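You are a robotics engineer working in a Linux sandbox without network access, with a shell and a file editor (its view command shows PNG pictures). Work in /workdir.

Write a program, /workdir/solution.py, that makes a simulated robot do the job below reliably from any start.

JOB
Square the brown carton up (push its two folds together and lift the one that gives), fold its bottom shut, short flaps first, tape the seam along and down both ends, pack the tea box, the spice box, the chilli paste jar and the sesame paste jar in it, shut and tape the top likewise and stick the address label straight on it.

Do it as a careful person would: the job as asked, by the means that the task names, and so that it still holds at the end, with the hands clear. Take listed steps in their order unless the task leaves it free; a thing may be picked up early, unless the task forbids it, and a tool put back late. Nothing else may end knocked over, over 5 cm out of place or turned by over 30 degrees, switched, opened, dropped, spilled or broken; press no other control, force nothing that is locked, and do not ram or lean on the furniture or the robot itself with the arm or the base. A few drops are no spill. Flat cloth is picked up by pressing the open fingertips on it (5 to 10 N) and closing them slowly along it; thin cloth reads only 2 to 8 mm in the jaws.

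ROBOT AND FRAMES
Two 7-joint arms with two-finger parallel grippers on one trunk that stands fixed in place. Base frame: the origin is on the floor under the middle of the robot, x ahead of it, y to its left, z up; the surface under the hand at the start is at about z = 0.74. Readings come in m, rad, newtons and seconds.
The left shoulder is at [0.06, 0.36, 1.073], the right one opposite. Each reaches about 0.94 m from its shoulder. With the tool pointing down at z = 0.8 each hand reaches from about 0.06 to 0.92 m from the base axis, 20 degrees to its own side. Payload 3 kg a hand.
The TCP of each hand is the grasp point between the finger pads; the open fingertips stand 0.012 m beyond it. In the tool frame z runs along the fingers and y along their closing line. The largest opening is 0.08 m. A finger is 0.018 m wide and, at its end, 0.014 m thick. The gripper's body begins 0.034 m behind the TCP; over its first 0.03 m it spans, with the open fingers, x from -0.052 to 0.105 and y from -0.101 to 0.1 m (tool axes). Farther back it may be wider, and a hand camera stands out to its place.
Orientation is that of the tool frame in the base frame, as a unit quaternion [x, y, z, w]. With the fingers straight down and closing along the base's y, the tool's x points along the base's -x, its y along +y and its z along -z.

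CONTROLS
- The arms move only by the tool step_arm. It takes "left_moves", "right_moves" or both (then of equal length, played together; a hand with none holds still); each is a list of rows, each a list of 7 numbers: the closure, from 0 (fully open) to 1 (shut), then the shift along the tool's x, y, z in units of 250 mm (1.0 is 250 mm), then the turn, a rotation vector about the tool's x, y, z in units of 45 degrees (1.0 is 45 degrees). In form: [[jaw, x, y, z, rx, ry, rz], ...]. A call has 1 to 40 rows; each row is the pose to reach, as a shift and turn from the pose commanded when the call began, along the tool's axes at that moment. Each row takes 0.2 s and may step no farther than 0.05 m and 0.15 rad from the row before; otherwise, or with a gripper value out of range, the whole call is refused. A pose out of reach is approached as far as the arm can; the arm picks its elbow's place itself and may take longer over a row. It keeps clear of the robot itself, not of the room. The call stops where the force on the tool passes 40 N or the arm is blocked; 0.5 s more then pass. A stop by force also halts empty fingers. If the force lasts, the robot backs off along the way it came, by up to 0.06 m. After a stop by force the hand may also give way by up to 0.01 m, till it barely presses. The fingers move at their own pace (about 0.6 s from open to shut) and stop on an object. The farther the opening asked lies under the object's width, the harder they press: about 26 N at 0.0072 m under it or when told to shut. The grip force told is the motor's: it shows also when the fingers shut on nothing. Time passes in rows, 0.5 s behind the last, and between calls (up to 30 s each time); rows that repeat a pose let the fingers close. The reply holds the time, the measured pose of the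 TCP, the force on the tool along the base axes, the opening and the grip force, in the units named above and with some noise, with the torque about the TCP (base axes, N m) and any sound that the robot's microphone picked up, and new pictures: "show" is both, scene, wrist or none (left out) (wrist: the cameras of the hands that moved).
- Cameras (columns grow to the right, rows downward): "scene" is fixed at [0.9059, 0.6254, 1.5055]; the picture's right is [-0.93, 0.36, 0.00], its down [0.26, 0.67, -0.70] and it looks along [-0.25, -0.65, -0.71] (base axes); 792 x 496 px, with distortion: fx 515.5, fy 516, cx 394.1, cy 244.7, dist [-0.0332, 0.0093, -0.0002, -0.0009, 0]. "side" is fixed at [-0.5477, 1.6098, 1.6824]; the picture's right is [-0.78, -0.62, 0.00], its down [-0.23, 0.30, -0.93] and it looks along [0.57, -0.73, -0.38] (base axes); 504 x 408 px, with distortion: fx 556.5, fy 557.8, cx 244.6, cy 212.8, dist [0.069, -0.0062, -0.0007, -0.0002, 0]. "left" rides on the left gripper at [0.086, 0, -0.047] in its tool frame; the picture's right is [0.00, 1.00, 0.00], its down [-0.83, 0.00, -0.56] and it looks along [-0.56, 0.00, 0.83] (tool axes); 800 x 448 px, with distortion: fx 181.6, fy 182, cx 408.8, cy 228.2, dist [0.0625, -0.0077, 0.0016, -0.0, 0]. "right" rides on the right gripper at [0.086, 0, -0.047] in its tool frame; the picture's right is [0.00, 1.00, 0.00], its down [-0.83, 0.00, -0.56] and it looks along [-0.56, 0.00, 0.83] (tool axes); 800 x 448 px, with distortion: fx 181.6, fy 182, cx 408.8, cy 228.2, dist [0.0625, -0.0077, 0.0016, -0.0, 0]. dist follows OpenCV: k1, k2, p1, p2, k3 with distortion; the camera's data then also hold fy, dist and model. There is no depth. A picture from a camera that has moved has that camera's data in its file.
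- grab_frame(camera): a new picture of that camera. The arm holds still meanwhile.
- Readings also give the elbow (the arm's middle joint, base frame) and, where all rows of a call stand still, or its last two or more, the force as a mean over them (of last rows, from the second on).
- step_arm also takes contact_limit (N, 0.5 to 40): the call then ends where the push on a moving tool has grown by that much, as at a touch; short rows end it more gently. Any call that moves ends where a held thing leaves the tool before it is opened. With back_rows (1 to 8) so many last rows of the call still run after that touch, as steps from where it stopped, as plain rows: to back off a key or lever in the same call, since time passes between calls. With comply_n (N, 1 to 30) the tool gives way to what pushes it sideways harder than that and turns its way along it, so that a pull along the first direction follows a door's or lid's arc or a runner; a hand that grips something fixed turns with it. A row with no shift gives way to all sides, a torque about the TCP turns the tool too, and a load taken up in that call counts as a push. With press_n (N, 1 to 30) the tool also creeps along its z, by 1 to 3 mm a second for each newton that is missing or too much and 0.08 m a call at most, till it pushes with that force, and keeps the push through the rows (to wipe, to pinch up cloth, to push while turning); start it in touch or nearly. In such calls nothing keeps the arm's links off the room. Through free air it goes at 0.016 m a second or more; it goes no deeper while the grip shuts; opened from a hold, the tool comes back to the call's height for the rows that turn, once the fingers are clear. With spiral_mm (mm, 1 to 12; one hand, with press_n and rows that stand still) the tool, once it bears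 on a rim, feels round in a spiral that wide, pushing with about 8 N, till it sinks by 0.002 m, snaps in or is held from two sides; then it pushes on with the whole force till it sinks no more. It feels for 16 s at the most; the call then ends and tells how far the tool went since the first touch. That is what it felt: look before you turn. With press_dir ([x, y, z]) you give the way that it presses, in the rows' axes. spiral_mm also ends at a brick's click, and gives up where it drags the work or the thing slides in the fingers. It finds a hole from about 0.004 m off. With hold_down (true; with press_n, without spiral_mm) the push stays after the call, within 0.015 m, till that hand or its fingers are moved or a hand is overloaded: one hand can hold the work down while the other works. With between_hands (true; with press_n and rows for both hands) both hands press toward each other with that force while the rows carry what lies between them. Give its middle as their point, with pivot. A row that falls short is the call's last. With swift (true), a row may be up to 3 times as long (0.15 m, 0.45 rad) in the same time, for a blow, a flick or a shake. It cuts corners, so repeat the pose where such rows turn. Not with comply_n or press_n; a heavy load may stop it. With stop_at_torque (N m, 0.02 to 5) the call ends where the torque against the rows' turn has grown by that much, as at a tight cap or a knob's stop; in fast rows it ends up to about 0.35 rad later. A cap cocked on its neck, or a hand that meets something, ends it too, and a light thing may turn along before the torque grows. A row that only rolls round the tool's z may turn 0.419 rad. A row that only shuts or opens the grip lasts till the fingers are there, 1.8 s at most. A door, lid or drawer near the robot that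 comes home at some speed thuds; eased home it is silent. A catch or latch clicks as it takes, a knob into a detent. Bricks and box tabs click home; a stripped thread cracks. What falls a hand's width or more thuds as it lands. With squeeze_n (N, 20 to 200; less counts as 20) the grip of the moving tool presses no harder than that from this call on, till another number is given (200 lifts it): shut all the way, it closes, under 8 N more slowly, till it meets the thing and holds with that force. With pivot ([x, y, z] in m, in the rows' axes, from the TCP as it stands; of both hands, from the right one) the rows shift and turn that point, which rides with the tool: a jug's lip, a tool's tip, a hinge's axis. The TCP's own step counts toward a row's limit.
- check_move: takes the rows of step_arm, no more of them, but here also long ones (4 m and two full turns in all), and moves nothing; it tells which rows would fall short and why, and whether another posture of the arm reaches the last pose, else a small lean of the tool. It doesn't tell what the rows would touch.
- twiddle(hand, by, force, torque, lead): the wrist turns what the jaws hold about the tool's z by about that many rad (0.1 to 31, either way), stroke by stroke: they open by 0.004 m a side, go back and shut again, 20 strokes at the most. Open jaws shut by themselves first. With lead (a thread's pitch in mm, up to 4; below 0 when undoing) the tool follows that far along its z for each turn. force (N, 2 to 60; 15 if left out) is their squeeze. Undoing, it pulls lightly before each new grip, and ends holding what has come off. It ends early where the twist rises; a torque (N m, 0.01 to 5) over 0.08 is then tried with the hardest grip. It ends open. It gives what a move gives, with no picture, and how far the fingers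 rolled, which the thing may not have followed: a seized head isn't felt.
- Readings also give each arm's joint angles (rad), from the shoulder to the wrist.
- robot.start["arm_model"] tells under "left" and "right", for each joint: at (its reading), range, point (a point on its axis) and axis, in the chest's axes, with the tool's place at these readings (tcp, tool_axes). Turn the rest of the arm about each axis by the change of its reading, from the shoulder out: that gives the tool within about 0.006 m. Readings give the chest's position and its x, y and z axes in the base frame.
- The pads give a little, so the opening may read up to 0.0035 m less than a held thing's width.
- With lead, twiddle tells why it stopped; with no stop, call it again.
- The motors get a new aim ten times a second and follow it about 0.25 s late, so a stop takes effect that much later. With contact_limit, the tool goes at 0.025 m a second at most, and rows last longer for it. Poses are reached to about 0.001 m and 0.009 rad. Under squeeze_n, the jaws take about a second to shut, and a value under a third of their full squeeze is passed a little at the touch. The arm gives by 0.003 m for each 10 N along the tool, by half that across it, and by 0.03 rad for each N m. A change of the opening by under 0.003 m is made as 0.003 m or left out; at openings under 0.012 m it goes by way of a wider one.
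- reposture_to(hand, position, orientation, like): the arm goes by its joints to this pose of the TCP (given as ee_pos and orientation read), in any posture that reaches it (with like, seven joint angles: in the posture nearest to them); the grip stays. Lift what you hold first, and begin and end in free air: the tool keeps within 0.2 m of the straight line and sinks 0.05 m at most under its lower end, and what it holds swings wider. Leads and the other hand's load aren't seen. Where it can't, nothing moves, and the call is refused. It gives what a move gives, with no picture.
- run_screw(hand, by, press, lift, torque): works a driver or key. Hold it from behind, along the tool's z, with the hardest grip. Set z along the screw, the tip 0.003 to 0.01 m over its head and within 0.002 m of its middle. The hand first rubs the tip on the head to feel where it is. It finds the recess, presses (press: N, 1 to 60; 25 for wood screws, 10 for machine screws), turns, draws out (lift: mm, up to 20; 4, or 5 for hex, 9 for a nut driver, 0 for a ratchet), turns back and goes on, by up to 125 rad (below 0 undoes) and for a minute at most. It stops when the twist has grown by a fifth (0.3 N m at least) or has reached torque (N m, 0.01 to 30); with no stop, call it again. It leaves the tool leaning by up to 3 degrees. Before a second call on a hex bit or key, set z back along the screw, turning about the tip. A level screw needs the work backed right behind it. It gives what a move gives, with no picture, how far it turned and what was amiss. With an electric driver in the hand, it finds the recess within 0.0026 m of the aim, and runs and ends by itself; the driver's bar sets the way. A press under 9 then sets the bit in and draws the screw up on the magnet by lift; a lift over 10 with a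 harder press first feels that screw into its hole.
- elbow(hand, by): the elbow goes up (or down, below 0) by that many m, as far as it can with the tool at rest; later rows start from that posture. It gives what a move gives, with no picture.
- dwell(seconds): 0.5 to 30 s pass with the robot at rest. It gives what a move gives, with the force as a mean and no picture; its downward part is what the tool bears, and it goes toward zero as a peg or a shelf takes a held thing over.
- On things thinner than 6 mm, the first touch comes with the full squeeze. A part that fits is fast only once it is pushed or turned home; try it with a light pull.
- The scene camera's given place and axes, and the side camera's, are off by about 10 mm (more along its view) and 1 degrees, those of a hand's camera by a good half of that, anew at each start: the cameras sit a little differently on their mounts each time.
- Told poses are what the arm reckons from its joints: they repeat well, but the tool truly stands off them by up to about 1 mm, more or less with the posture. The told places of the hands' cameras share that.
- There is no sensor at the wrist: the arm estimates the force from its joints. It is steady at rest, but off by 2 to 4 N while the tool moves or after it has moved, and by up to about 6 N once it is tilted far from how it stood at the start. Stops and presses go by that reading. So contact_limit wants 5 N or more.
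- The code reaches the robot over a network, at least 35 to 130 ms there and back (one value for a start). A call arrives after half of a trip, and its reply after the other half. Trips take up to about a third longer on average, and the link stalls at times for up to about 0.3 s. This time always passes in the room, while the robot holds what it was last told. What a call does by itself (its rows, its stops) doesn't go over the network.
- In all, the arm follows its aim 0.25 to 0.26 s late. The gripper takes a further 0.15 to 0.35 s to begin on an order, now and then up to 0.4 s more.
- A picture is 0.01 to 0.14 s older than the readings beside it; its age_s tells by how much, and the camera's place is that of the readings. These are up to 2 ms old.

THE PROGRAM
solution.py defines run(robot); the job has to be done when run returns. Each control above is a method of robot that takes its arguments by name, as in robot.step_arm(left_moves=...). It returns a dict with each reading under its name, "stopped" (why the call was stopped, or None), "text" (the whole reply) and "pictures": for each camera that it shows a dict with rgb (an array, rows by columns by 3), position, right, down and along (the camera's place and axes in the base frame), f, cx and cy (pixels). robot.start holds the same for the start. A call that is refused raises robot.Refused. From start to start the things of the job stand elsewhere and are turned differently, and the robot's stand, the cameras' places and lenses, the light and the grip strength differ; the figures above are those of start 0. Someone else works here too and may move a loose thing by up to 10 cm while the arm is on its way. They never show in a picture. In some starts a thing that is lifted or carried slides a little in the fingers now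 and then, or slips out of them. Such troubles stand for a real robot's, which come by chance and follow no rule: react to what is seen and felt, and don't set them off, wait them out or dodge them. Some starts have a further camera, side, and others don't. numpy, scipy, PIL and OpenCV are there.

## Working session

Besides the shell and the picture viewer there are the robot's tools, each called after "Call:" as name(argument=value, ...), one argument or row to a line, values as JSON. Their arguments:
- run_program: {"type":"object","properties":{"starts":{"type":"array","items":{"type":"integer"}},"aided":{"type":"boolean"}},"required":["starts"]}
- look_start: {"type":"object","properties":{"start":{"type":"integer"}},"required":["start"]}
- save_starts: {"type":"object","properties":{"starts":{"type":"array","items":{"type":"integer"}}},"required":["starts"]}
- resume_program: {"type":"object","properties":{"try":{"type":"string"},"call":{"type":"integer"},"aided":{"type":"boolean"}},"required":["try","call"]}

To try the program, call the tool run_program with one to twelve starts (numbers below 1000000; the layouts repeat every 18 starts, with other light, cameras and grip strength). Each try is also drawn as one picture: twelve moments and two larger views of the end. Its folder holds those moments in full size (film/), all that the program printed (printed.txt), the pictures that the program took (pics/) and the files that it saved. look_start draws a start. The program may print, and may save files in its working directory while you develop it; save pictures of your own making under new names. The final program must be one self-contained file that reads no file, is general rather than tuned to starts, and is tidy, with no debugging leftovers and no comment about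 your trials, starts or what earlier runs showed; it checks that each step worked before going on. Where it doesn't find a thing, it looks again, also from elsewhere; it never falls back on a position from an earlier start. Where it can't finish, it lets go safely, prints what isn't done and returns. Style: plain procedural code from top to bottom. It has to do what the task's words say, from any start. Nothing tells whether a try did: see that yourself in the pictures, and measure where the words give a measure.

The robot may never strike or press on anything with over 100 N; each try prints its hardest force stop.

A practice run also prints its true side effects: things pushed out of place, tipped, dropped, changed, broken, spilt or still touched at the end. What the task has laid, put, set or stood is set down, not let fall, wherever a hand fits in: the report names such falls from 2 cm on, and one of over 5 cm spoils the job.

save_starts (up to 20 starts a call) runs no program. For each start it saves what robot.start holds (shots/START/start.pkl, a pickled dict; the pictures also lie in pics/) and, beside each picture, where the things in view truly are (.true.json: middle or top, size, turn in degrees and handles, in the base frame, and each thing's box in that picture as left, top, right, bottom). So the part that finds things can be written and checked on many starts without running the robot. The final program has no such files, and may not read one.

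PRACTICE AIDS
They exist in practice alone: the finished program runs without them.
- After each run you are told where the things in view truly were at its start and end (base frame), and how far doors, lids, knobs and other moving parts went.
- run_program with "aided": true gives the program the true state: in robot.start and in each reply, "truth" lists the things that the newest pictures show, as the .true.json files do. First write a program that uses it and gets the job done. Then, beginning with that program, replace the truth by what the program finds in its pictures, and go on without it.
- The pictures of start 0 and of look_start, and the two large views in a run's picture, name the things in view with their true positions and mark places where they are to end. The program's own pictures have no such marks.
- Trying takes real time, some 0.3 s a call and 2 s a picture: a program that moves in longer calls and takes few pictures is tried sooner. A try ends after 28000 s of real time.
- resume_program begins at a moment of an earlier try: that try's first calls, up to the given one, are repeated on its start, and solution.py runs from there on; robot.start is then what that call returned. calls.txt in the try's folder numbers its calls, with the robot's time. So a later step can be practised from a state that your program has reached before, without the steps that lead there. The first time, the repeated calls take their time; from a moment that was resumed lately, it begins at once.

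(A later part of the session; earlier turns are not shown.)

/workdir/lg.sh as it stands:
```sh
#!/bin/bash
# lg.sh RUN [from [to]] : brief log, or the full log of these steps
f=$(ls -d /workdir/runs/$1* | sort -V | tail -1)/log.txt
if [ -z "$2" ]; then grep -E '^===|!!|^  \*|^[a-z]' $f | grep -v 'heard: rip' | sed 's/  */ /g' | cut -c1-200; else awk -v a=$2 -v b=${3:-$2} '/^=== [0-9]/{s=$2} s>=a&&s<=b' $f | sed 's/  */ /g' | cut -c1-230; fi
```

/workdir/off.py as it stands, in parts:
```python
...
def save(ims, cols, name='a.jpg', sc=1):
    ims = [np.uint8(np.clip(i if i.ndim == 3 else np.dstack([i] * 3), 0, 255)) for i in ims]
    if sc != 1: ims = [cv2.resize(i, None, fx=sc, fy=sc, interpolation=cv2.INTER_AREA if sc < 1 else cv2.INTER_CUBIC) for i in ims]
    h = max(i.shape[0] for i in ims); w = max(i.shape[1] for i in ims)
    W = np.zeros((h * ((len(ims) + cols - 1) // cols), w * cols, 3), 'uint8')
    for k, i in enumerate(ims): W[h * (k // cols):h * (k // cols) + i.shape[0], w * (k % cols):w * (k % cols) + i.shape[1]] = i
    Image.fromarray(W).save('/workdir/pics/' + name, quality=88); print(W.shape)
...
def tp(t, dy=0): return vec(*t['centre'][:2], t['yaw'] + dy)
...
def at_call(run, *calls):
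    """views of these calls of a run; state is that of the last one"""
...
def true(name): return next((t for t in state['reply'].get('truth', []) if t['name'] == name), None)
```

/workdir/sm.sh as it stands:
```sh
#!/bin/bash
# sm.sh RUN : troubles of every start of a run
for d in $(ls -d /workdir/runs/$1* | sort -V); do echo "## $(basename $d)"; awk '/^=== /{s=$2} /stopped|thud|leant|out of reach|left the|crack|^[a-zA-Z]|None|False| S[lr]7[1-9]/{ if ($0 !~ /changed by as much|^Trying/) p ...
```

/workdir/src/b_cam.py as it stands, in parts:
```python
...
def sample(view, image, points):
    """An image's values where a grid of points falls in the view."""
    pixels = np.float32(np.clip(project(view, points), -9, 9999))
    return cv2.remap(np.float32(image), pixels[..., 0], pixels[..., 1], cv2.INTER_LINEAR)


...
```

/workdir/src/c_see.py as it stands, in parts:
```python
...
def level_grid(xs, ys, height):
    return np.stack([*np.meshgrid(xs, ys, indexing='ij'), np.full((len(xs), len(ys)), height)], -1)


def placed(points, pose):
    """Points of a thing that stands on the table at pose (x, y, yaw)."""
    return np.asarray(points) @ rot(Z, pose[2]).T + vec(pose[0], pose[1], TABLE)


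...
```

Call:
run_program(
  starts=[18,19,20,21,22,23],
  aided=true,
)

```text
start 18: the program ran to its end; ended at 299 s after 126 calls; force stops 3, the hardest at 155 N; side effects: none; picture: runs/063_start18/film.png
truly, at the start (base frame, m): brown carton middle [0.626, 0.048, 0.742], turned -62.0 degrees; tea box middle [0.836, 0.203, 0.777], turned -18.0 degrees; brown carton inside top [0.587, 0.028, 0.818], turned -62.0 degrees; spice box middle [0.665, 0.35, 0.775], turned 113.0 degrees; chilli paste jar middle [0.686, 0.228, 0.777], turned 111.0 degrees; sesame paste jar middle [0.565, 0.314, 0.773], turned 84.0 degrees; address label middle [0.811, -0.238, 0.815], turned -106.0 degrees; brown carton back bottom flap middle [0.617, -0.126, 0.751], turned to 0.0 degrees (shut 90.0, open 0.0); label feeder middle [0.836, -0.245, 0.777], turned -106.0 degrees; brown carton back wall middle [0.696, -0.084, 0.751], turned to 178.0 degrees (shut 90.0, open 0.0); red tape gun middle [0.719, -0.413, 0.769], turned -3.0 degrees; brown carton left wall middle [0.612, 0.075, 0.748], turned to 2.0 degrees (shut 90.0, open 0.0); brown carton left top flap middle [0.687, 0.114, 0.748], turned to 0.0 degrees (shut 90.0, open 0.0); brown carton back top flap middle [0.774, -0.043, 0.751], turned to 0.0 degrees (shut 90.0, open 0.0); brown carton left bottom flap middle [0.537, 0.036, 0.748], turned to 0.0 degrees (shut 90.0, open 0.0); brown carton front top flap middle [0.705, 0.09, 0.742], turned to 0.0 degrees (shut 90.0, open 0.0)
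truly, at the end (base frame, m): brown carton middle [0.603, -0.049, 0.866], turned -3.0 degrees; tea box middle [0.519, 0.703, 0.777], turned -90.0 degrees; brown carton inside top [0.606, 0.028, 0.911], turned -3.0 degrees; spice box middle [0.519, 0.807, 0.775], turned 90.0 degrees; chilli paste jar middle [0.619, 0.703, 0.777], turned 114.0 degrees; sesame paste jar middle [0.619, 0.806, 0.773], turned -6.0 degrees; address label middle [0.811, -0.238, 0.815], turned -106.0 degrees; brown carton back bottom flap middle [0.615, 0.076, 0.943], turned to 48.2 degrees (shut 90.0, open 0.0); brown carton back wall middle [0.616, 0.104, 0.866], turned to 92.4 degrees (shut 90.0, open 0.0); red tape gun middle [0.666, -0.438, 0.767], turned 44.0 degrees; brown carton left bottom flap middle [0.541, 0.029, 0.914], turned to 88.7 degrees (shut 90.0, open 0.0); brown carton front bottom flap middle [0.604, -0.019, 0.94], turned to 52.4 degrees (shut 90.0, open 0.0); brown carton right bottom flap middle [0.678, 0.026, 0.914], turned to 88.6 degrees (shut 90.0, open 0.0); brown carton left wall middle [0.502, 0.033, 0.866], turned to 87.6 degrees (shut 90.0, open 0.0); brown carton back top flap middle [0.616, 0.104, 0.778], turned to 0.0 degrees (shut 90.0, open 0.0); brown carton right wall middle [0.716, 0.023, 0.866], turned to 87.6 degrees (shut 90.0, open 0.0)
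truly, parts that move: brown carton back bottom flap turns from 90 (shut) to 0 (open) degrees: 0 at the start, 0 to 90.1 on the way, 48.2 at the end; brown carton back wall turns from 90 (shut) to 0 (open) degrees: 178 at the start, 45 to 178 on the way, 92.4 at the end; brown carton left wall turns from 90 (shut) to 0 (open) degrees: 2 at the start, 2 to 135 on the way, 87.6 at the end; brown carton left top flap turns from 90 (shut) to 0 (open) degrees: 0 at the start, 0 to 0 on the way, 0 at the end; brown carton back top flap turns from 90 (shut) to 0 (open) degrees: 0 at the start, -0.3 to 0.5 on the way, 0 at the end; brown carton left bottom flap turns from 90 (shut) to 0 (open) degrees: 0 at the start, 0 to 112.2 on the way, 88.7 at the end; brown carton front top flap turns from 90 (shut) to 0 (open) degrees: 0 at the start, 0 to 2.1 on the way, 1.8 at the end; brown carton front bottom flap turns from 90 (shut) to 0 (open) degrees: 0 at the start, 0 to 90.4 on the way, 52.4 at the end

start 19: the program ran to its end; ended at 803 s after 328 calls; force stops 0; side effects: none; picture: runs/063_start19/film.png
truly, at the start (base frame, m): brown carton middle [0.618, -0.026, 0.742], turned -105.0 degrees; tea box middle [0.678, 0.196, 0.777], turned -18.0 degrees; brown carton inside top [0.575, -0.015, 0.818], turned -105.0 degrees; spice box middle [0.817, 0.13, 0.775], turned -100.0 degrees; chilli paste jar middle [0.463, 0.158, 0.777], turned 2.0 degrees; sesame paste jar middle [0.793, -0.057, 0.773], turned -4.0 degrees; address label middle [0.855, -0.383, 0.815], turned -80.0 degrees; brown carton back top flap middle [0.666, -0.193, 0.751], turned to 0.0 degrees (shut 90.0, open 0.0); red tape gun middle [0.59, -0.48, 0.769], turned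 15.0 degrees; brown carton back wall middle [0.58, -0.171, 0.751], turned to 178.0 degrees (shut 90.0, open 0.0); brown carton left bottom flap middle [0.544, 0.025, 0.748], turned to 0.0 degrees (shut 90.0, open 0.0); brown carton right bottom flap middle [0.49, -0.179, 0.744], turned to -0.0 degrees (shut 90.0, open 0.0); brown carton back bottom flap middle [0.494, -0.148, 0.751], turned to 0.0 degrees (shut 90.0, open 0.0); brown carton front bottom flap middle [0.532, -0.003, 0.742], turned to 0.0 degrees (shut 90.0, open 0.0); brown carton left wall middle [0.626, 0.003, 0.748], turned to 2.0 degrees (shut 90.0, open 0.0); label feeder middle [0.88, -0.379, 0.777], turned -80.0 degrees
truly, at the end (base frame, m): brown carton middle [0.585, -0.045, 0.792], turned -180.0 degrees; tea box middle [0.539, 0.064, 0.785], turned -89.0 degrees; brown carton inside top [0.584, 0.032, 0.748], turned -180.0 degrees; spice box middle [0.623, 0.066, 0.782], turned -89.0 degrees; chilli paste jar middle [0.625, -0.006, 0.784], turned -88.0 degrees; sesame paste jar middle [0.538, -0.007, 0.78], turned -35.0 degrees; address label middle [0.58, 0.065, 0.845], turned -90.0 degrees; red tape gun middle [0.593, -0.479, 0.769], turned 16.0 degrees; brown carton back top flap middle [0.578, 0.07, 0.843], turned to 90.2 degrees (shut 90.0, open 0.0); brown carton back wall middle [0.578, 0.109, 0.792], turned to 92.4 degrees (shut 90.0, open 0.0); brown carton right top flap middle [0.513, 0.033, 0.839], turned to 89.9 degrees (shut 90.0, open 0.0); brown carton left top flap middle [0.65, 0.031, 0.839], turned to 89.9 degrees (shut 90.0, open 0.0); brown carton front top flap middle [0.584, -0.007, 0.843], turned to 90.2 degrees (shut 90.0, open 0.0)
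truly, parts that move: brown carton back top flap turns from 90 (shut) to 0 (open) degrees: 0 at the start, -99.9 to 90.3 on the way, 90.2 at the end; brown carton back wall turns from 90 (shut) to 0 (open) degrees: 178 at the start, 45 to 178 on the way, 92.4 at the end; brown carton left bottom flap turns from 90 (shut) to 0 (open) degrees: 0 at the start, 0 to 111 on the way, 89.7 at the end; brown carton right bottom flap turns from 90 (shut) to 0 (open) degrees: -0 at the start, -0 to 110.9 on the way, 89.7 at the end; brown carton back bottom flap turns from 90 (shut) to 0 (open) degrees: 0 at the start, 0 to 90.3 on the way, 90 at the end; brown carton front bottom flap turns from 90 (shut) to 0 (open) degrees: 0 at the start, 0 to 90.3 on the way, 90 at the end; brown carton left wall turns from 90 (shut) to 0 (open) degrees: 2 at the start, 2 to 135 on the way, 87.6 at the end; brown carton front top flap turns from 90 (shut) to 0 (open) degrees: 0 at the start, -101.3 to 90.3 on the way, 90.2 at the end

start 20: the program ran to its end; ended at 702 s after 299 calls; force stops 0; side effects: none; picture: runs/063_start20/film.png
truly, at the start (base frame, m): brown carton middle [0.684, -0.035, 0.742], turned -100.0 degrees; tea box middle [0.762, 0.162, 0.777], turned -150.0 degrees; brown carton inside top [0.64, -0.027, 0.818], turned -100.0 degrees; spice box middle [0.895, 0.311, 0.775], turned 91.0 degrees; chilli paste jar middle [0.892, 0.162, 0.777], turned 124.0 degrees; sesame paste jar middle [0.625, 0.204, 0.773], turned 93.0 degrees; address label middle [0.946, -0.313, 0.815], turned -88.0 degrees; brown carton back wall middle [0.658, -0.183, 0.751], turned to 178.0 degrees (shut 90.0, open 0.0); brown carton back bottom flap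 middle [0.571, -0.167, 0.751], turned to 0.0 degrees (shut 90.0, open 0.0); brown carton right bottom flap middle [0.569, -0.197, 0.744], turned to -0.0 degrees (shut 90.0, open 0.0); brown carton back top flap middle [0.745, -0.198, 0.751], turned to 0.0 degrees (shut 90.0, open 0.0); red tape gun middle [0.691, -0.414, 0.769], turned 21.0 degrees; brown carton front bottom flap middle [0.597, -0.019, 0.742], turned to 0.0 degrees (shut 90.0, open 0.0); brown carton left wall middle [0.69, -0.005, 0.748], turned to 2.0 degrees (shut 90.0, open 0.0); brown carton front top flap middle [0.772, -0.051, 0.742], turned to 0.0 degrees (shut 90.0, open 0.0); brown carton left bottom flap middle [0.606, 0.01, 0.748], turned to 0.0 degrees (shut 90.0, open 0.0)
truly, at the end (base frame, m): brown carton middle [0.599, -0.04, 0.792], turned 179.0 degrees; tea box middle [0.557, 0.067, 0.785], turned 89.0 degrees; brown carton inside top [0.601, 0.036, 0.748], turned 179.0 degrees; spice box middle [0.641, 0.066, 0.782], turned 89.0 degrees; chilli paste jar middle [0.643, -0.004, 0.784], turned 116.0 degrees; sesame paste jar middle [0.554, -0.004, 0.78], turned 88.0 degrees; address label middle [0.946, -0.313, 0.815], turned -88.0 degrees; brown carton back top flap middle [0.595, 0.087, 0.871], turned to 42.9 degrees (shut 90.0, open 0.0); brown carton back wall middle [0.596, 0.113, 0.792], turned to 92.5 degrees (shut 90.0, open 0.0); brown carton right top flap middle [0.529, 0.039, 0.84], turned to 88.5 degrees (shut 90.0, open 0.0); brown carton front top flap middle [0.6, -0.012, 0.868], turned to 48.5 degrees (shut 90.0, open 0.0); brown carton left top flap middle [0.666, 0.034, 0.84], turned to 88.7 degrees (shut 90.0, open 0.0); brown carton right wall middle [0.491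, 0.038, 0.792], turned to 87.5 degrees (shut 90.0, open 0.0)
truly, parts that move: brown carton back wall turns from 90 (shut) to 0 (open) degrees: 178 at the start, 45 to 178 on the way, 92.5 at the end; brown carton back bottom flap turns from 90 (shut) to 0 (open) degrees: 0 at the start, -0.1 to 90.3 on the way, 90 at the end; brown carton right bottom flap turns from 90 (shut) to 0 (open) degrees: -0 at the start, -0 to 109.2 on the way, 89.7 at the end; brown carton back top flap turns from 90 (shut) to 0 (open) degrees: 0 at the start, -101.1 to 90 on the way, 42.9 at the end; brown carton front bottom flap turns from 90 (shut) to 0 (open) degrees: 0 at the start, -0.1 to 90.3 on the way, 90 at the end; brown carton left wall turns from 90 (shut) to 0 (open) degrees: 2 at the start, 2 to 135 on the way, 87.5 at the end; brown carton front top flap turns from 90 (shut) to 0 (open) degrees: 0 at the start, -100 to 90.1 on the way, 48.5 at the end; brown carton left bottom flap turns from 90 (shut) to 0 (open) degrees: 0 at the start, 0 to 110.7 on the way, 89.7 at the end

start 21: the program ran to its end; ended at 967 s after 398 calls; force stops 0; side effects: none; picture: runs/063_start21/film.png
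truly, at the start (base frame, m): brown carton middle [0.545, -0.105, 0.742], turned -90.0 degrees; tea box middle [0.393, 0.08, 0.777], turned 87.0 degrees; brown carton inside top [0.5, -0.105, 0.818], turned -90.0 degrees; spice box middle [0.721, 0.023, 0.775], turned -137.0 degrees; chilli paste jar middle [0.488, 0.046, 0.777], turned -17.0 degrees; sesame paste jar middle [0.704, 0.187, 0.773], turned 86.0 degrees; address label middle [0.75, -0.41, 0.815], turned -90.0 degrees; brown carton left bottom flap middle [0.46, -0.075, 0.748], turned to 0.0 degrees (shut 90.0, open 0.0); brown carton back bottom flap middle [0.456, -0.255, 0.751], turned to 0.0 degrees (shut 90.0, open 0.0); brown carton left wall middle [0.545, -0.075, 0.748], turned to 2.0 degrees (shut 90.0, open 0.0); brown carton back wall middle [0.545, -0.255, 0.751], turned to 178.0 degrees (shut 90.0, open 0.0); brown carton left top flap middle [0.63, -0.075, 0.748], turned to 0.0 degrees (shut 90.0, open 0.0); brown carton front bottom flap middle [0.456, -0.105, 0.742], turned to 0.0 degrees (shut 90.0, open 0.0); brown carton back top flap middle [0.634, -0.255, 0.751], turned to 0.0 degrees (shut 90.0, open 0.0); brown carton front top flap middle [0.634, -0.105, 0.742], turned to 0.0 degrees (shut 90.0, open 0.0)
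truly, at the end (base frame, m): brown carton middle [0.579, -0.036, 0.792], turned 178.0 degrees; tea box middle [0.541, 0.075, 0.785], turned 88.0 degrees; brown carton inside top [0.582, 0.04, 0.748], turned 178.0 degrees; spice box middle [0.627, 0.073, 0.782], turned 88.0 degrees; chilli paste jar middle [0.622, 0.002, 0.784], turned -117.0 degrees; sesame paste jar middle [0.538, 0.006, 0.78], turned 79.0 degrees; address label middle [0.58, 0.071, 0.845], turned -92.0 degrees; brown carton back top flap middle [0.579, 0.079, 0.843], turned to 90.2 degrees (shut 90.0, open 0.0); red tape gun middle [0.589, -0.548, 0.769], turned 8.0 degrees; brown carton back wall middle [0.581, 0.117, 0.792], turned to 91.8 degrees (shut 90.0, open 0.0); label feeder middle [0.776, -0.41, 0.777], turned -90.0 degrees; brown carton right top flap middle [0.511, 0.044, 0.839], turned to 89.9 degrees (shut 90.0, open 0.0); brown carton left top flap middle [0.649, 0.036, 0.839], turned to 89.9 degrees (shut 90.0, open 0.0); brown carton front top flap middle [0.581, 0.002, 0.843], turned to 90.2 degrees (shut 90.0, open 0.0); brown carton right wall middle [0.473, 0.045, 0.792], turned to 88.2 degrees (shut 90.0, open 0.0)
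truly, parts that move: brown carton left bottom flap turns from 90 (shut) to 0 (open) degrees: 0 at the start, 0 to 113.3 on the way, 89.7 at the end; brown carton back bottom flap turns from 90 (shut) to 0 (open) degrees: 0 at the start, 0 to 90.3 on the way, 90 at the end; brown carton left wall turns from 90 (shut) to 0 (open) degrees: 2 at the start, 2 to 135 on the way, 88.2 at the end; brown carton back wall turns from 90 (shut) to 0 (open) degrees: 178 at the start, 45 to 178 on the way, 91.8 at the end; brown carton left top flap turns from 90 (shut) to 0 (open) degrees: 0 at the start, -101.8 to 102.5 on the way, 89.9 at the end; brown carton front bottom flap turns from 90 (shut) to 0 (open) degrees: 0 at the start, 0 to 90.4 on the way, 90 at the end; brown carton back top flap turns from 90 (shut) to 0 (open) degrees: 0 at the start, -100.7 to 90.3 on the way, 90.2 at the end; brown carton front top flap turns from 90 (shut) to 0 (open) degrees: 0 at the start, -101 to 90.3 on the way, 90.2 at the end

start 22: the program ran to its end; ended at 792 s after 327 calls; force stops 0; side effects: none; picture: runs/063_start22/film.png
truly, at the start (base frame, m): brown carton middle [0.642, 0.007, 0.742], turned -78.0 degrees; tea box middle [0.889, 0.156, 0.777], turned -61.0 degrees; brown carton inside top [0.599, -0.003, 0.818], turned -78.0 degrees; spice box middle [0.777, 0.207, 0.775], turned -36.0 degrees; chilli paste jar middle [0.675, 0.218, 0.777], turned -146.0 degrees; sesame paste jar middle [0.57, 0.171, 0.773], turned 110.0 degrees; address label middle [0.929, -0.334, 0.815], turned -91.0 degrees; brown carton back bottom flap middle [0.588, -0.159, 0.751], turned to 0.0 degrees (shut 90.0, open 0.0); brown carton back wall middle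 [0.675, -0.14, 0.751], turned to 178.0 degrees (shut 90.0, open 0.0); brown carton front bottom flap middle [0.556, -0.012, 0.742], turned to 0.0 degrees (shut 90.0, open 0.0); brown carton left bottom flap middle [0.553, 0.018, 0.748], turned to 0.0 degrees (shut 90.0, open 0.0); brown carton back top flap middle [0.761, -0.121, 0.751], turned to 0.0 degrees (shut 90.0, open 0.0); brown carton left wall middle [0.636, 0.036, 0.748], turned to 2.0 degrees (shut 90.0, open 0.0); brown carton left top flap middle [0.719, 0.054, 0.748], turned to 0.0 degrees (shut 90.0, open 0.0); red tape gun middle [0.693, -0.472, 0.769], turned 4.0 degrees; brown carton front top flap middle [0.729, 0.026, 0.742], turned to 0.0 degrees (shut 90.0, open 0.0)
truly, at the end (base frame, m): brown carton middle [0.602, -0.044, 0.792], turned 179.0 degrees; tea box middle [0.559, 0.067, 0.785], turned -91.0 degrees; brown carton inside top [0.604, 0.033, 0.748], turned 179.0 degrees; spice box middle [0.645, 0.065, 0.782], turned -92.0 degrees; chilli paste jar middle [0.645, -0.007, 0.784], turned 118.0 degrees; sesame paste jar middle [0.557, -0.004, 0.78], turned 11.0 degrees; address label middle [0.6, 0.065, 0.845], turned -91.0 degrees; brown carton back top flap middle [0.598, 0.071, 0.843], turned to 90.2 degrees (shut 90.0, open 0.0); red tape gun middle [0.705, -0.47, 0.769], turned 4.0 degrees; brown carton back wall middle [0.599, 0.11, 0.792], turned to 92.5 degrees (shut 90.0, open 0.0); brown carton right top flap middle [0.532, 0.036, 0.839], turned to 89.9 degrees (shut 90.0, open 0.0); brown carton left top flap middle [0.669, 0.03, 0.839], turned to 89.9 degrees (shut 90.0, open 0.0); brown carton front top flap middle [0.603, -0.006, 0.843], turned to 90.2 degrees (shut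 90.0, open 0.0); brown carton right wall middle [0.493, 0.035, 0.792], turned to 87.5 degrees (shut 90.0, open 0.0)
truly, parts that move: brown carton back bottom flap turns from 90 (shut) to 0 (open) degrees: 0 at the start, -0.3 to 90.3 on the way, 90 at the end; brown carton back wall turns from 90 (shut) to 0 (open) degrees: 178 at the start, 45 to 178 on the way, 92.5 at the end; brown carton front bottom flap turns from 90 (shut) to 0 (open) degrees: 0 at the start, -0.3 to 90.4 on the way, 90 at the end; brown carton left bottom flap turns from 90 (shut) to 0 (open) degrees: 0 at the start, 0 to 110.7 on the way, 89.7 at the end; brown carton back top flap turns from 90 (shut) to 0 (open) degrees: 0 at the start, -100.9 to 90.3 on the way, 90.2 at the end; brown carton left wall turns from 90 (shut) to 0 (open) degrees: 2 at the start, 2 to 135 on the way, 87.5 at the end; brown carton left top flap turns from 90 (shut) to 0 (open) degrees: 0 at the start, -101 to 102.5 on the way, 89.9 at the end; brown carton front top flap turns from 90 (shut) to 0 (open) degrees: 0 at the start, -99.7 to 90.3 on the way, 90.2 at the end

start 23: the program ran to its end; ended at 817 s after 331 calls; force stops 0; side effects: none; picture: runs/063_start23/film.png
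truly, at the start (base frame, m): brown carton middle [0.595, -0.055, 0.742], turned -90.0 degrees; tea box middle [0.774, 0.159, 0.777], turned 61.0 degrees; brown carton inside top [0.55, -0.055, 0.818], turned -90.0 degrees; spice box middle [0.573, 0.183, 0.775], turned -171.0 degrees; chilli paste jar middle [0.437, 0.126, 0.777], turned -61.0 degrees; sesame paste jar middle [0.687, 0.281, 0.773], turned -143.0 degrees; address label middle [0.8, -0.36, 0.815], turned -90.0 degrees; brown carton back wall middle [0.595, -0.205, 0.751], turned to 178.0 degrees (shut 90.0, open 0.0); brown carton back top flap middle [0.684, -0.205, 0.751], turned to 0.0 degrees (shut 90.0, open 0.0); brown carton left bottom flap middle [0.51, -0.025, 0.748], turned to 0.0 degrees (shut 90.0, open 0.0); brown carton back bottom flap middle [0.506, -0.205, 0.751], turned to 0.0 degrees (shut 90.0, open 0.0); brown carton left wall middle [0.595, -0.025, 0.748], turned to 2.0 degrees (shut 90.0, open 0.0); brown carton front bottom flap middle [0.506, -0.055, 0.742], turned to 0.0 degrees (shut 90.0, open 0.0); brown carton left top flap middle [0.68, -0.025, 0.748], turned to 0.0 degrees (shut 90.0, open 0.0); label feeder middle [0.826, -0.36, 0.777], turned -90.0 degrees; red tape gun middle [0.629, -0.498, 0.769], turned 5.0 degrees
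truly, at the end (base frame, m): brown carton middle [0.584, -0.044, 0.792], turned -180.0 degrees; tea box middle [0.539, 0.065, 0.785], turned 91.0 degrees; brown carton inside top [0.584, 0.032, 0.748], turned -180.0 degrees; spice box middle [0.622, 0.066, 0.782], turned -89.0 degrees; chilli paste jar middle [0.626, -0.005, 0.784], turned -149.0 degrees; sesame paste jar middle [0.539, -0.008, 0.78], turned -140.0 degrees; address label middle [0.581, 0.066, 0.845], turned -90.0 degrees; red tape gun middle [0.633, -0.495, 0.769], turned 6.0 degrees; brown carton back top flap middle [0.577, 0.071, 0.843], turned to 90.2 degrees (shut 90.0, open 0.0); brown carton back wall middle [0.577, 0.109, 0.792], turned to 92.6 degrees (shut 90.0, open 0.0); brown carton right top flap middle [0.512, 0.033, 0.839], turned to 89.9 degrees (shut 90.0, open 0.0); label feeder middle [0.826, -0.36, 0.777], turned -90.0 degrees; brown carton left top flap middle [0.649, 0.031, 0.839], turned to 89.9 degrees (shut 90.0, open 0.0); brown carton front top flap middle [0.584, -0.006, 0.843], turned to 90.2 degrees (shut 90.0, open 0.0)
truly, parts that move: brown carton back wall turns from 90 (shut) to 0 (open) degrees: 178 at the start, 45 to 178 on the way, 92.6 at the end; brown carton back top flap turns from 90 (shut) to 0 (open) degrees: 0 at the start, -101.4 to 90.3 on the way, 90.2 at the end; brown carton left bottom flap turns from 90 (shut) to 0 (open) degrees: 0 at the start, 0 to 111.5 on the way, 89.7 at the end; brown carton back bottom flap turns from 90 (shut) to 0 (open) degrees: 0 at the start, 0 to 90.3 on the way, 90 at the end; brown carton left wall turns from 90 (shut) to 0 (open) degrees: 2 at the start, 2 to 135 on the way, 87.4 at the end; brown carton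 front bottom flap turns from 90 (shut) to 0 (open) degrees: 0 at the start, 0 to 90.4 on the way, 90 at the end; brown carton left top flap turns from 90 (shut) to 0 (open) degrees: 0 at the start, -101.9 to 102.5 on the way, 89.9 at the end; brown carton front top flap turns from 90 (shut) to 0 (open) degrees: 0 at the start, -100.2 to 90.3 on the way, 90.2 at the end
```

```bash
cd /workdir && ./sm.sh 063 170 16
```

```text
## 063_start18
1: [32] l:686,228,875 e-0,0,-23 F-0,-0,-1 w32 !!stopped in row 4 (left hand): the held thing left the tool; the commanded pose is now the measured one 
8: [103] r:676,-426,919 F-0,1,3 w0 !!heard: thud; stopped in row 10 (right hand): the held thing left the tool; the commanded pose is now the measured one 
8: * gun None (47 33) true 666,-438,767 y44 t176 
8: [109] r:622,-450,942 e12,11,32 F1,4,0 w80 !!stopped in row 5 (right hand): the force on the tool passed its limit at 40 N (the readings are from after the stop); the c
8: failed move:136 < look_at_gun:1241 < pick_gun:1258 < tape_seam:1407 RuntimeError: stopped in row 5 (right hand): the force on the tool passed its limit at 40 N (the re
8: [115] r:608,-452,914 e-1,8,4 F-0,5,2 w80 !!stopped in row 9 (right hand): the force on the tool passed its limit at 155 N (the readings are from after the stop); the c
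8: failed move:136 < look_at_gun:1241 < pick_gun:1258 < tape_seam:1407 RuntimeError: stopped in row 9 (right hand): the force on the tool passed its limit at 155 N (the r
8: [122] r:610,-456,908 e0,35,-2 F-0,2,2 w80 !!stopped in row 3 (right hand): the force on the tool passed its limit at 55 N (the readings are from after the stop); the c
8: failed move:136 < look_at_gun:1242 < pick_gun:1258 < tape_seam:1407 RuntimeError: stopped in row 3 (right hand): the force on the tool passed its limit at 55 N (the re
8: Could not tape the bottom: stopped in row 3 (right hand): the force on the tool passed its limit at 55 N (the readings are from after the stop); the commanded pose is 
## 063_start19
8: gun in hand [-0.9 0.7 -0.6] 0.7
8: slid 0.5
8: tape333338888888888789997777787777
18: gun in hand [-0.4 0.8 -0.2] 0.69
18: slid 0.0
18: tape444448788888888556767777777777
19: label lies [-0.3 0.2 -0.1] 0.8
19: label stuck [-0.7 0.4 -0.2] 0.92
19: The carton is packed, taped and labelled.
## 063_start20
8: gun in hand [ 0.8 0.1 -0.4] 0.68
8: slid 0.4
8: tape333337777777666191116777777766
14: * good chilli paste jar None (24 8) true 565,554,777 y-154 t0 
14: [179] l:564,537,903 F-1,0,-1 w48 !!stopped in row 5 (left hand): the held thing left the tool; the commanded pose is now the measured one 
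18: [273] l:626,230,1105 F2,0,1 w80 r:655,-240,1100 e-16,-231,-24 F-2,-1,-1 w0 !!heard: thud; stopped in row 15 (right hand): the held thing left the tool; the commanded 
18: failed move:136 < inspect_gun:1283 < tape_seam:1408 < go:1652 RuntimeError: stopped in row 15 (right hand): the held thing left the tool; the commanded pose is no
18: * gun None (21 0) true 695,-414,769 y21 t0 
18: * gun None (30 0) true 695,-414,769 y21 t0 
18: * gun None (30 0) true 695,-414,769 y21 t0 
18: * gun None (30 0) true 695,-414,769 y21 t0 
18: failed seek:806 < look_at_gun:1245 < pick_gun:1258 < tape_seam:1407 RuntimeError: the tape gun is not to be found
18: * gun None (23 14) true 695,-414,769 y21 t0 
18: * gun None (30 0) true 695,-414,769 y21 t0 
18: * gun None (30 0) true 695,-414,769 y21 t0 
18: * gun None (30 0) true 695,-414,769 y21 t0 
## 063_start21
1: * good chilli paste jar None (33 32) true 488,46,777 y-17 t0 
8: gun in hand [-0.8 1. -0.2] 0.69
8: slid 1.6
8: tape544455565666665666666777777777
9: * carton False 560,30 y-10.0 sk2.0 0/0/0/0 (59 0) true 562,29,748 y170 t 88 b:90/90/./. t:1/1/0/0
14: * carton False 577,43 y0.6 sk-1.3 -52/-52/-52/-52 (52 -0) true 578,43,748 y-180 t 88 b:90/./90/. t:-53/-53/-54/-54
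14: * carton False 577,43 y0.6 sk-1.0 -53/-54/-53/-51 (56 0) true 579,43,748 y-180 t 88 b:90/././90 t:-53/-53/-54/-54
18: gun in hand [-0.1 0.4 0. ] 0.67
18: slid 1.3
18: tape454555456656555000000000005776
18: failed tape_seam:1413 < go:1652 RuntimeError: the tape has gaps
18: gun in hand [ 0.2 0.7 -0.4] 0.66
18: slid 1.3
18: tape544455555556565566667677777777
19: label lies [-1.4 -1.2 -0.1] 0.88
19: label stuck [-0.9 0.3 -0.1] 0.92
## 063_start22
8: gun in hand [ 2.6 0.5 -0.4] 0.68
8: slid 1.7
8: tape444558777777887191117777777777
18: gun in hand [ 3.3 0.5 -0.4] 0.68
18: slid 1.1
18: tape545457777778777919917777777777
19: label lies [-0.6 1.2 -0.3] 0.89
19: label stuck [-0.1 2.3 -0.3] 0.93
19: The carton is packed, taped and labelled.
## 063_start23
8: gun in hand [-1.6 -0.4 -0.4] 0.68
8: slid 1.8
8: tape444446767776666888997777766666
18: gun in hand [-0.9 -1.1 0. ] 0.7
18: slid 1.5
18: tape444457667666666566777767666666
19: label lies [ 0.1 -0. 0.2] 0.9
19: label stuck [0.4 1. 0. ] 0.93
19: The carton is packed, taped and labelled.
```

View /workdir/runs/063_start20/film.png

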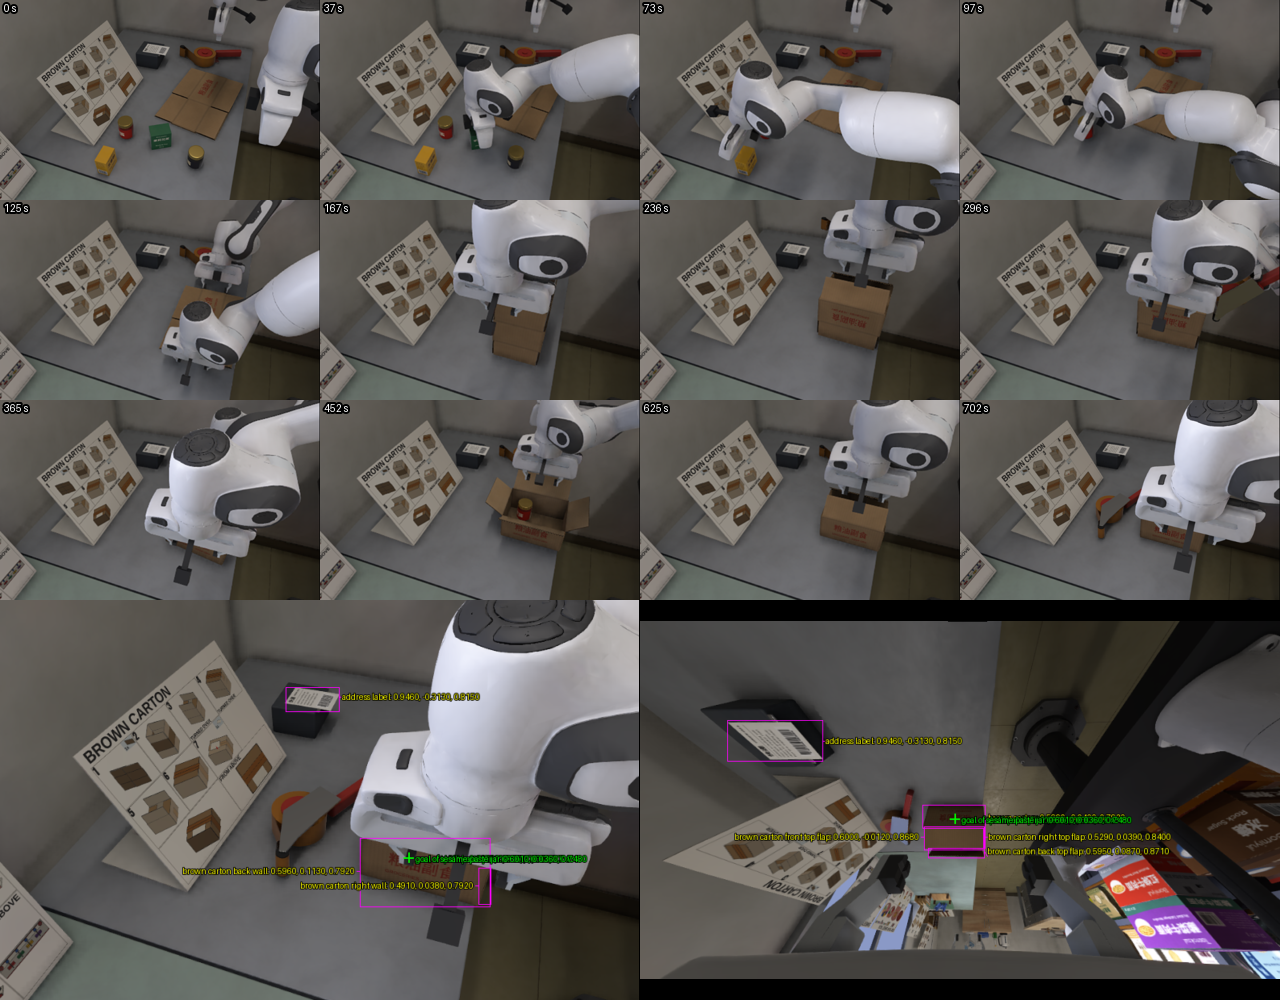

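```bash
cd /workdir && ./lg.sh 063_start20 18 | head -12 | cut -c1-250; ./lg.sh 063_start18 8 | sed 's/ |C.*//' | head -24 | cut -c1-180
```

```text
=== 18 tape the top t=601.7
[258] l:576,178,996 F4,2,4 w64 r:570,-116,995 F-4,-1,-0 w64 
[259] l:576,170,939 F3,0,2 w64 r:570,-109,939 F-4,0,-1 w64 
[260] l:576,128,809 F3,2,0 w64 r:571,-67,809 F-4,-2,-1 w64 
[261] l:602,122,809 e-1,4,-0 F1,6,4 w65 r:598,-61,809 e1,-3,0 F-5,-6,1 w64 
[262] l:604,170,1009 F3,1,1 w64 r:596,-110,1009 F-4,-0,-0 w64 
[263] reposture_to l:605,220,1039 e1,50,30 F1,2,-3 w64 
[264] reposture_to r:596,-159,1039 e0,-50,30 F-2,-0,-0 w64 
[265] l:580,180,1043 F0,1,0 w80 r:580,-120,1043 F-1,-2,-0 w80 |C601,-46,792 y178 t90 I603,30,748 w88 b:90/90/./. t:48/43/89/88
 * carton True 600,30 y-1.8 sk-2.4 44/49/85/85 (93 0) true 603,30,748 y178 t 88 b:90/90/./. t:48/43/89/88
[266] r:630,-427,910 F-1,0,0 w80 
[267] r:631,-456,910 F-2,-0,0 w80 
=== 8 tape the bottom t=240.2
[97] r:642,-396,910 F0,3,1 w80 
[98] r:642,-425,910 F1,0,-0 w80 
[99] r:642,-425,910 F1,0,-0 w80
 * gun 718,-412 -2.5 (88 91) true 719,-413,769 y-3 t0 
[100] r:676,-426,818 F0,2,3 w48 
[101] r:676,-427,769 F-0,2,2 w48 
[102] r:676,-427,769 F0,2,2 w22 !!rol275,-482,-150 T0.10 a-0.1 
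[103] r:676,-426,919 F-0,1,3 w0 !!heard: thud; stopped in row 10 (right hand): the held thing left the tool; the commanded pose is now the measured one 
[104] r:676,-426,919 F-0,1,3 w56 
[105] r:643,-396,910 F0,2,2 w80 
[106] r:643,-425,910 F-1,1,0 w80 
[107] r:643,-425,910 F-1,1,0 w80
 * gun None (47 33) true 666,-438,767 y44 t176 
[108] r:669,-408,1080 F0,1,1 w80
 * gun 670,-443 25.8 (45 37) true 666,-438,767 y44 t176 
[109] r:622,-450,942 e12,11,32 F1,4,0 w80 !!stopped in row 5 (right hand): the force on the tool passed its limit at 40 N (the readings are from after the stop); the commanded pose
failed move:136 < look_at_gun:1241 < pick_gun:1258 < tape_seam:1407 RuntimeError: stopped in row 5 (right hand): the force on the tool passed its limit at 40 N (the rea
Trying again to tape the bottom: stopped in row 5 (right hand): the force on the tool passed its limit at 40 N (the readings are from after the stop); the commanded pose is now the
[110] l:584,180,1060 F0,-1,-0 w80 
[111] r:622,-450,1061 F-0,3,1 w80 
[112] reposture_to l:550,360,1100 e-33,180,40 F0,-1,-2 w80 
[113] reposture_to r:550,-360,1100 e-72,90,40 F1,2,1 w80 
[114] l:588,176,1116 F1,0,0 w80 r:588,-123,1116 F1,1,0 w80
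```

View /workdir/runs/063_start18/film.png

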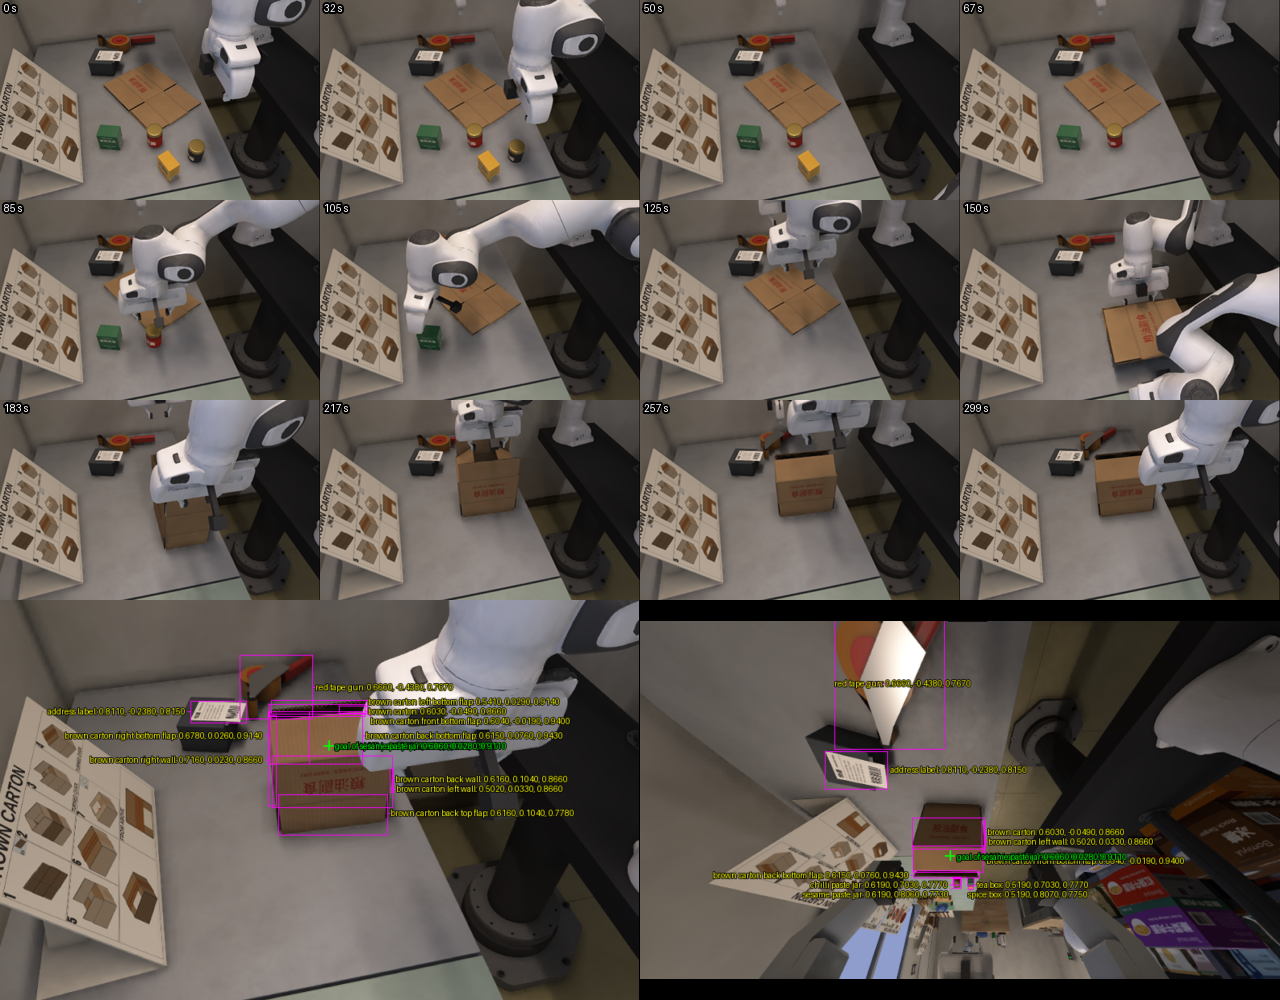

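```bash
cd /workdir && for d in $(ls -d runs/0[3-6]* | sort -V); do [ -f $d/log.txt ] && awk -v d=$(basename $d) '/^=== /{s=$2} /left the tool|thud/{print d, s": "$0}' $d/log.txt | sed 's/  */ /g; s/ |C.*//; s/ q-\?[0-9][^ ]* el[^ ]*//g; s/; the commanded.*//; s/: the held thing//' | cut -c1-170; done; ls runs | sed 's/.*_start//' | sort -n | uniq -c | awk '{printf "%s:%s ", $2, $1}'
```

```text
048_start18 8: [117] r:667,-426,852 e0,0,32 F-0,2,2 w0 !!heard: thud; stopped in row 19 (right hand) left the tool
048_start18 8: failed move:129 < return_gun:1195 < tape_seam:1266 < go:1496 RuntimeError: stopped in row 19 (right hand) left the tool
048_start18 8: Trying again to tape the bottom: stopped in row 19 (right hand) left the tool
048_start18 8: [147] r:669,-425,995 e1,1,176 F-0,4,1 w0 !!heard: thud; stopped in row 15 (right hand) left the tool
048_start18 8: failed move:129 < return_gun:1195 < tape_seam:1266 < go:1496 RuntimeError: stopped in row 15 (right hand) left the tool
048_start18 8: Trying again to tape the bottom: stopped in row 15 (right hand) left the tool
049_start24 1: [14] l:581,736,892 e1,-0,78 F0,0,0 w18 !!heard: thud; stopped in row 1 (left hand) left the tool
049_start27 8: [105] l:606,110,933 F-0,-4,-2 w60 !!heard: snap, thud 
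049_start34 1: [32] l:676,172,898 F-2,-0,-2 w43 !!stopped in row 5 (left hand) left the tool
049_start34 8: [111] l:564,106,933 F6,2,4 w60 !!heard: rip, thud 
049_start35 8: [153] l:612,114,933 F-0,-0,-1 w60 !!heard: snap, thud, thud, thud 
050_start34 8: [130] r:593,-472,868 e1,0,-51 F0,-1,-2 w0 !!stopped in row 7 (right hand) left the tool
057_start26 1: [36] l:520,194,867 e1,1,-27 F1,0,-0 w0 !!stopped in row 4 (left hand) left the tool
058_start26 14: [255] l:520,675,890 e-0,-0,-13 F0,-0,0 w0 !!stopped in row 5 (left hand) left the tool
059_start26 18: [319] r:652,-541,854 e-1,-0,-65 F1,0,1 w0 !!stopped in row 6 (right hand) left the tool
063_start18 1: [32] l:686,228,875 e-0,0,-23 F-0,-0,-1 w32 !!stopped in row 4 (left hand) left the tool
063_start18 8: [103] r:676,-426,919 F-0,1,3 w0 !!heard: thud; stopped in row 10 (right hand) left the tool
063_start20 14: [179] l:564,537,903 F-1,0,-1 w48 !!stopped in row 5 (left hand) left the tool
063_start20 18: [273] l:626,230,1105 F2,0,1 w80 r:655,-240,1100 e-16,-231,-24 F-2,-1,-1 w0 !!heard: thud; stopped in row 15 (right hand) left the tool
063_start20 18: failed move:136 < inspect_gun:1283 < tape_seam:1408 < go:1652 RuntimeError: stopped in row 15 (right hand) left the tool
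063_start20 18: Trying again to tape the top: stopped in row 15 (right hand) left the tool
3:2 5:2 8:20 13:1 18:3 19:17 20:2 21:2 22:4 23:2 24:1 25:3 26:8 27:15 28:1 29:4 30:1 31:1 32:1 33:1 34:6 35:2 
```

```bash
cd /workdir && cat off.py; python3 - <<'EOF'
exec(open('/workdir/off.py').read())
import cv2
a=cv2.imread('runs/063_start18/pics/099_right.png'); b=cv2.imread('runs/063_start18/pics/107_right.png'); c=cv2.imread('runs/063_start18/pics/108_right.png')
ims=[cv2.resize(x[20:340,200:620],None,fx=1.5,fy=1.5) for x in (a,b)]
cv2.imwrite('pics/a.jpg',np.hstack(ims))
EOF
```

```text
import glob, json, pickle, time, sys, os
from PIL import Image
for f in sorted(glob.glob('/workdir/src/[a-g]_*.py')): exec(compile(open(f).read(), f, 'exec'))
np.set_printoptions(precision=4, suppress=True, linewidth=200)
def pic(path):
    c = json.load(open(path.replace('.png', '.json'))); c['rgb'] = np.array(Image.open(path).convert('RGB')); return c
def survey_views(s):
    d = f'/workdir/runs/026_start{s}'
    out = pickle.load(open(d + '/o.pkl', 'rb'))
    state['mount'] = {h: np.zeros(6) for h in HANDS}
    views = []; T = {}
    for f, (tr, poses) in zip(sorted(glob.glob(d + '/pics/*_left.png')), out):
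        r = {'pictures': {h: pic(f.replace('left', h)) for h in HANDS}}
        for h in HANDS: r.update({h + '_ee_pos': poses[h][0], h + '_orientation': Rotation.from_matrix(poses[h][1]).as_quat(), h + '_width': .08})
        state['reply'] = r; views += take_views(HANDS)
        T.update({t['name']: t for t in tr})
    return views, T
STARTS = [18, 19, 20, 21, 25, 27, 28, 30, 31, 32, 33, 35]
def save(ims, cols, name='a.jpg', sc=1):
    ims = [np.uint8(np.clip(i if i.ndim == 3 else np.dstack([i] * 3), 0, 255)) for i in ims]
    if sc != 1: ims = [cv2.resize(i, None, fx=sc, fy=sc, interpolation=cv2.INTER_AREA if sc < 1 else cv2.INTER_CUBIC) for i in ims]
    h = max(i.shape[0] for i in ims); w = max(i.shape[1] for i in ims)
    W = np.zeros((h * ((len(ims) + cols - 1) // cols), w * cols, 3), 'uint8')
    for k, i in enumerate(ims): W[h * (k // cols):h * (k // cols) + i.shape[0], w * (k % cols):w * (k % cols) + i.shape[1]] = i
    Image.fromarray(W).save('/workdir/pics/' + name, quality=88); print(W.shape)
def overlay(view, solids, colours, span=4, pad=25, size=400):
    e, n = find_outline(view, solids, colours, span)
    p = project(view, np.vstack(solids)); lo = np.clip(p.min(0) - pad, 0, [790, 440]).astype(int); hi = np.clip(p.max(0) + pad, lo + 8, [800, 448]).astype(int)
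    k = size / max(hi - lo)
    im = cv2.resize(np.uint8(255 * (view['rgb'][lo[1]:hi[1], lo[0]:hi[0]] / 255) ** .75 * (.6 + .4 * view['clear'][lo[1]:hi[1], lo[0]:hi[0], None])), None, fx=k, fy=k, interpolation=cv2.INTER_CUBIC)
    f = lambda q: np.int32((q - lo + .5) * k)
    for s in solids: cv2.polylines(im, [cv2.convexHull(f(project(view, s)))], True, (0, 255, 255), 1)
    for q in e[:, 5:]: cv2.circle(im, tuple(map(int, f(q))), 2, (255, 0, 255), -1)
    return im
def ready(s):
    views, T = survey_views(s); state['mount'] = pickle.load(open('/workdir/mounts.pkl', 'rb'))[s]; views = views[2:]
    for v in views: update_view(v)
    balance(views)
    from truth import truth
    return views, {**truth(s % 18), **T}
def tp(t, dy=0): return vec(*t['centre'][:2], t['yaw'] + dy)
def abv(v, p):
    c = sample(v, v['rgb'], np.array([[p]]))[0, 0]; i = c / state['grey'][v['hand']] + .04
    return '%d,%d,%d=%.2f %.2f %.1f' % (*c, np.log(i[0] / i[1]), np.log(i[1] / i[2]), i.max())
def at_call(run, *calls):
    """views of these calls of a run; state is that of the last one"""
    d = sorted(glob.glob(f'/workdir/runs/{run}*'))[-1]; R = pickle.load(open(d + '/replies.pkl', 'rb')); views = []
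    for n in calls:
        r, s = R[n]; state.update(pickle.loads(s)); hands = [h for h in HANDS if h in r['pictures']]
        for h in hands:
            k = [m for m in sorted(R) if h in R[m][0]['pictures']]; fs = sorted(glob.glob(f'{d}/pics/*_{h}.png'), key=lambda f: int(os.path.basename(f).split('_')[0]))[-len(k):]
            r['pictures'][h]['rgb'] = np.array(Image.open(fs[k.index(n)]).convert('RGB'))
        state['reply'] = r; views += take_views(hands)
    return views
def true(name): return next((t for t in state['reply'].get('truth', []) if t['name'] == name), None)[ WARN:0@0.536] global loadsave.cpp:275 findDecoder imread_('runs/063_start18/pics/099_right.png'): can't open/read file: check file path/integrity
[ WARN:0@0.556] global loadsave.cpp:275 findDecoder imread_('runs/063_start18/pics/108_right.png'): can't open/read file: check file path/integrity
Traceback (most recent call last):
  File "<stdin>", line 4, in <module>
TypeError: 'NoneType' object is not subscriptable
```

View /workdir/pics/a.jpg

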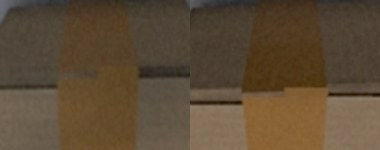

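```bash
cd /workdir && python3 - <<'EOF'
exec(open('/workdir/off.py').read())
ims=[]
for n,hs in ((99,(0.004,0.054)),(107,(0.056,)),(108,(0.056,))):
    v,=at_call('063_start18',n); t=true('red tape gun'); print(t)
    for h in hs:
        g=level_grid(np.arange(-0.17,0.19,0.0006),np.arange(0.09,-0.09,-0.0006),h).transpose(1,0,2)
        im=255*(sample(v,v['rgb'],placed(g,tp(t)))/255)**.7
        for x in np.arange(-0.15,0.19,0.05): im[::4,int((x+0.17)/0.0006)]=(0,255,255)
        for y in (-.05,0,.05): im[int((0.09-y)/0.0006),::4]=(0,255,255)
        ims.append(im)
save(ims,2)
EOF
```

```text
{'name': 'red tape gun', 'centre': [0.719, -0.413, 0.769], 'size': [0.307, 0.125, 0.058], 'yaw': -3.0, 'tilt': 0, 'foot_top_z': [0.74, 0.798], 'handles': [[0.625, -0.426, 0.769]]}
{'name': 'red tape gun', 'centre': [0.666, -0.438, 0.767], 'size': [0.307, 0.125, 0.058], 'yaw': 44.0, 'tilt': 176, 'foot_top_z': [0.727, 0.808], 'handles': [[0.587, -0.491, 0.761]]}
{'name': 'red tape gun', 'centre': [0.666, -0.438, 0.767], 'size': [0.307, 0.125, 0.058], 'yaw': 44.0, 'tilt': 176, 'foot_top_z': [0.727, 0.808], 'handles': [[0.587, -0.491, 0.761]]}
(600, 1200, 3)
```

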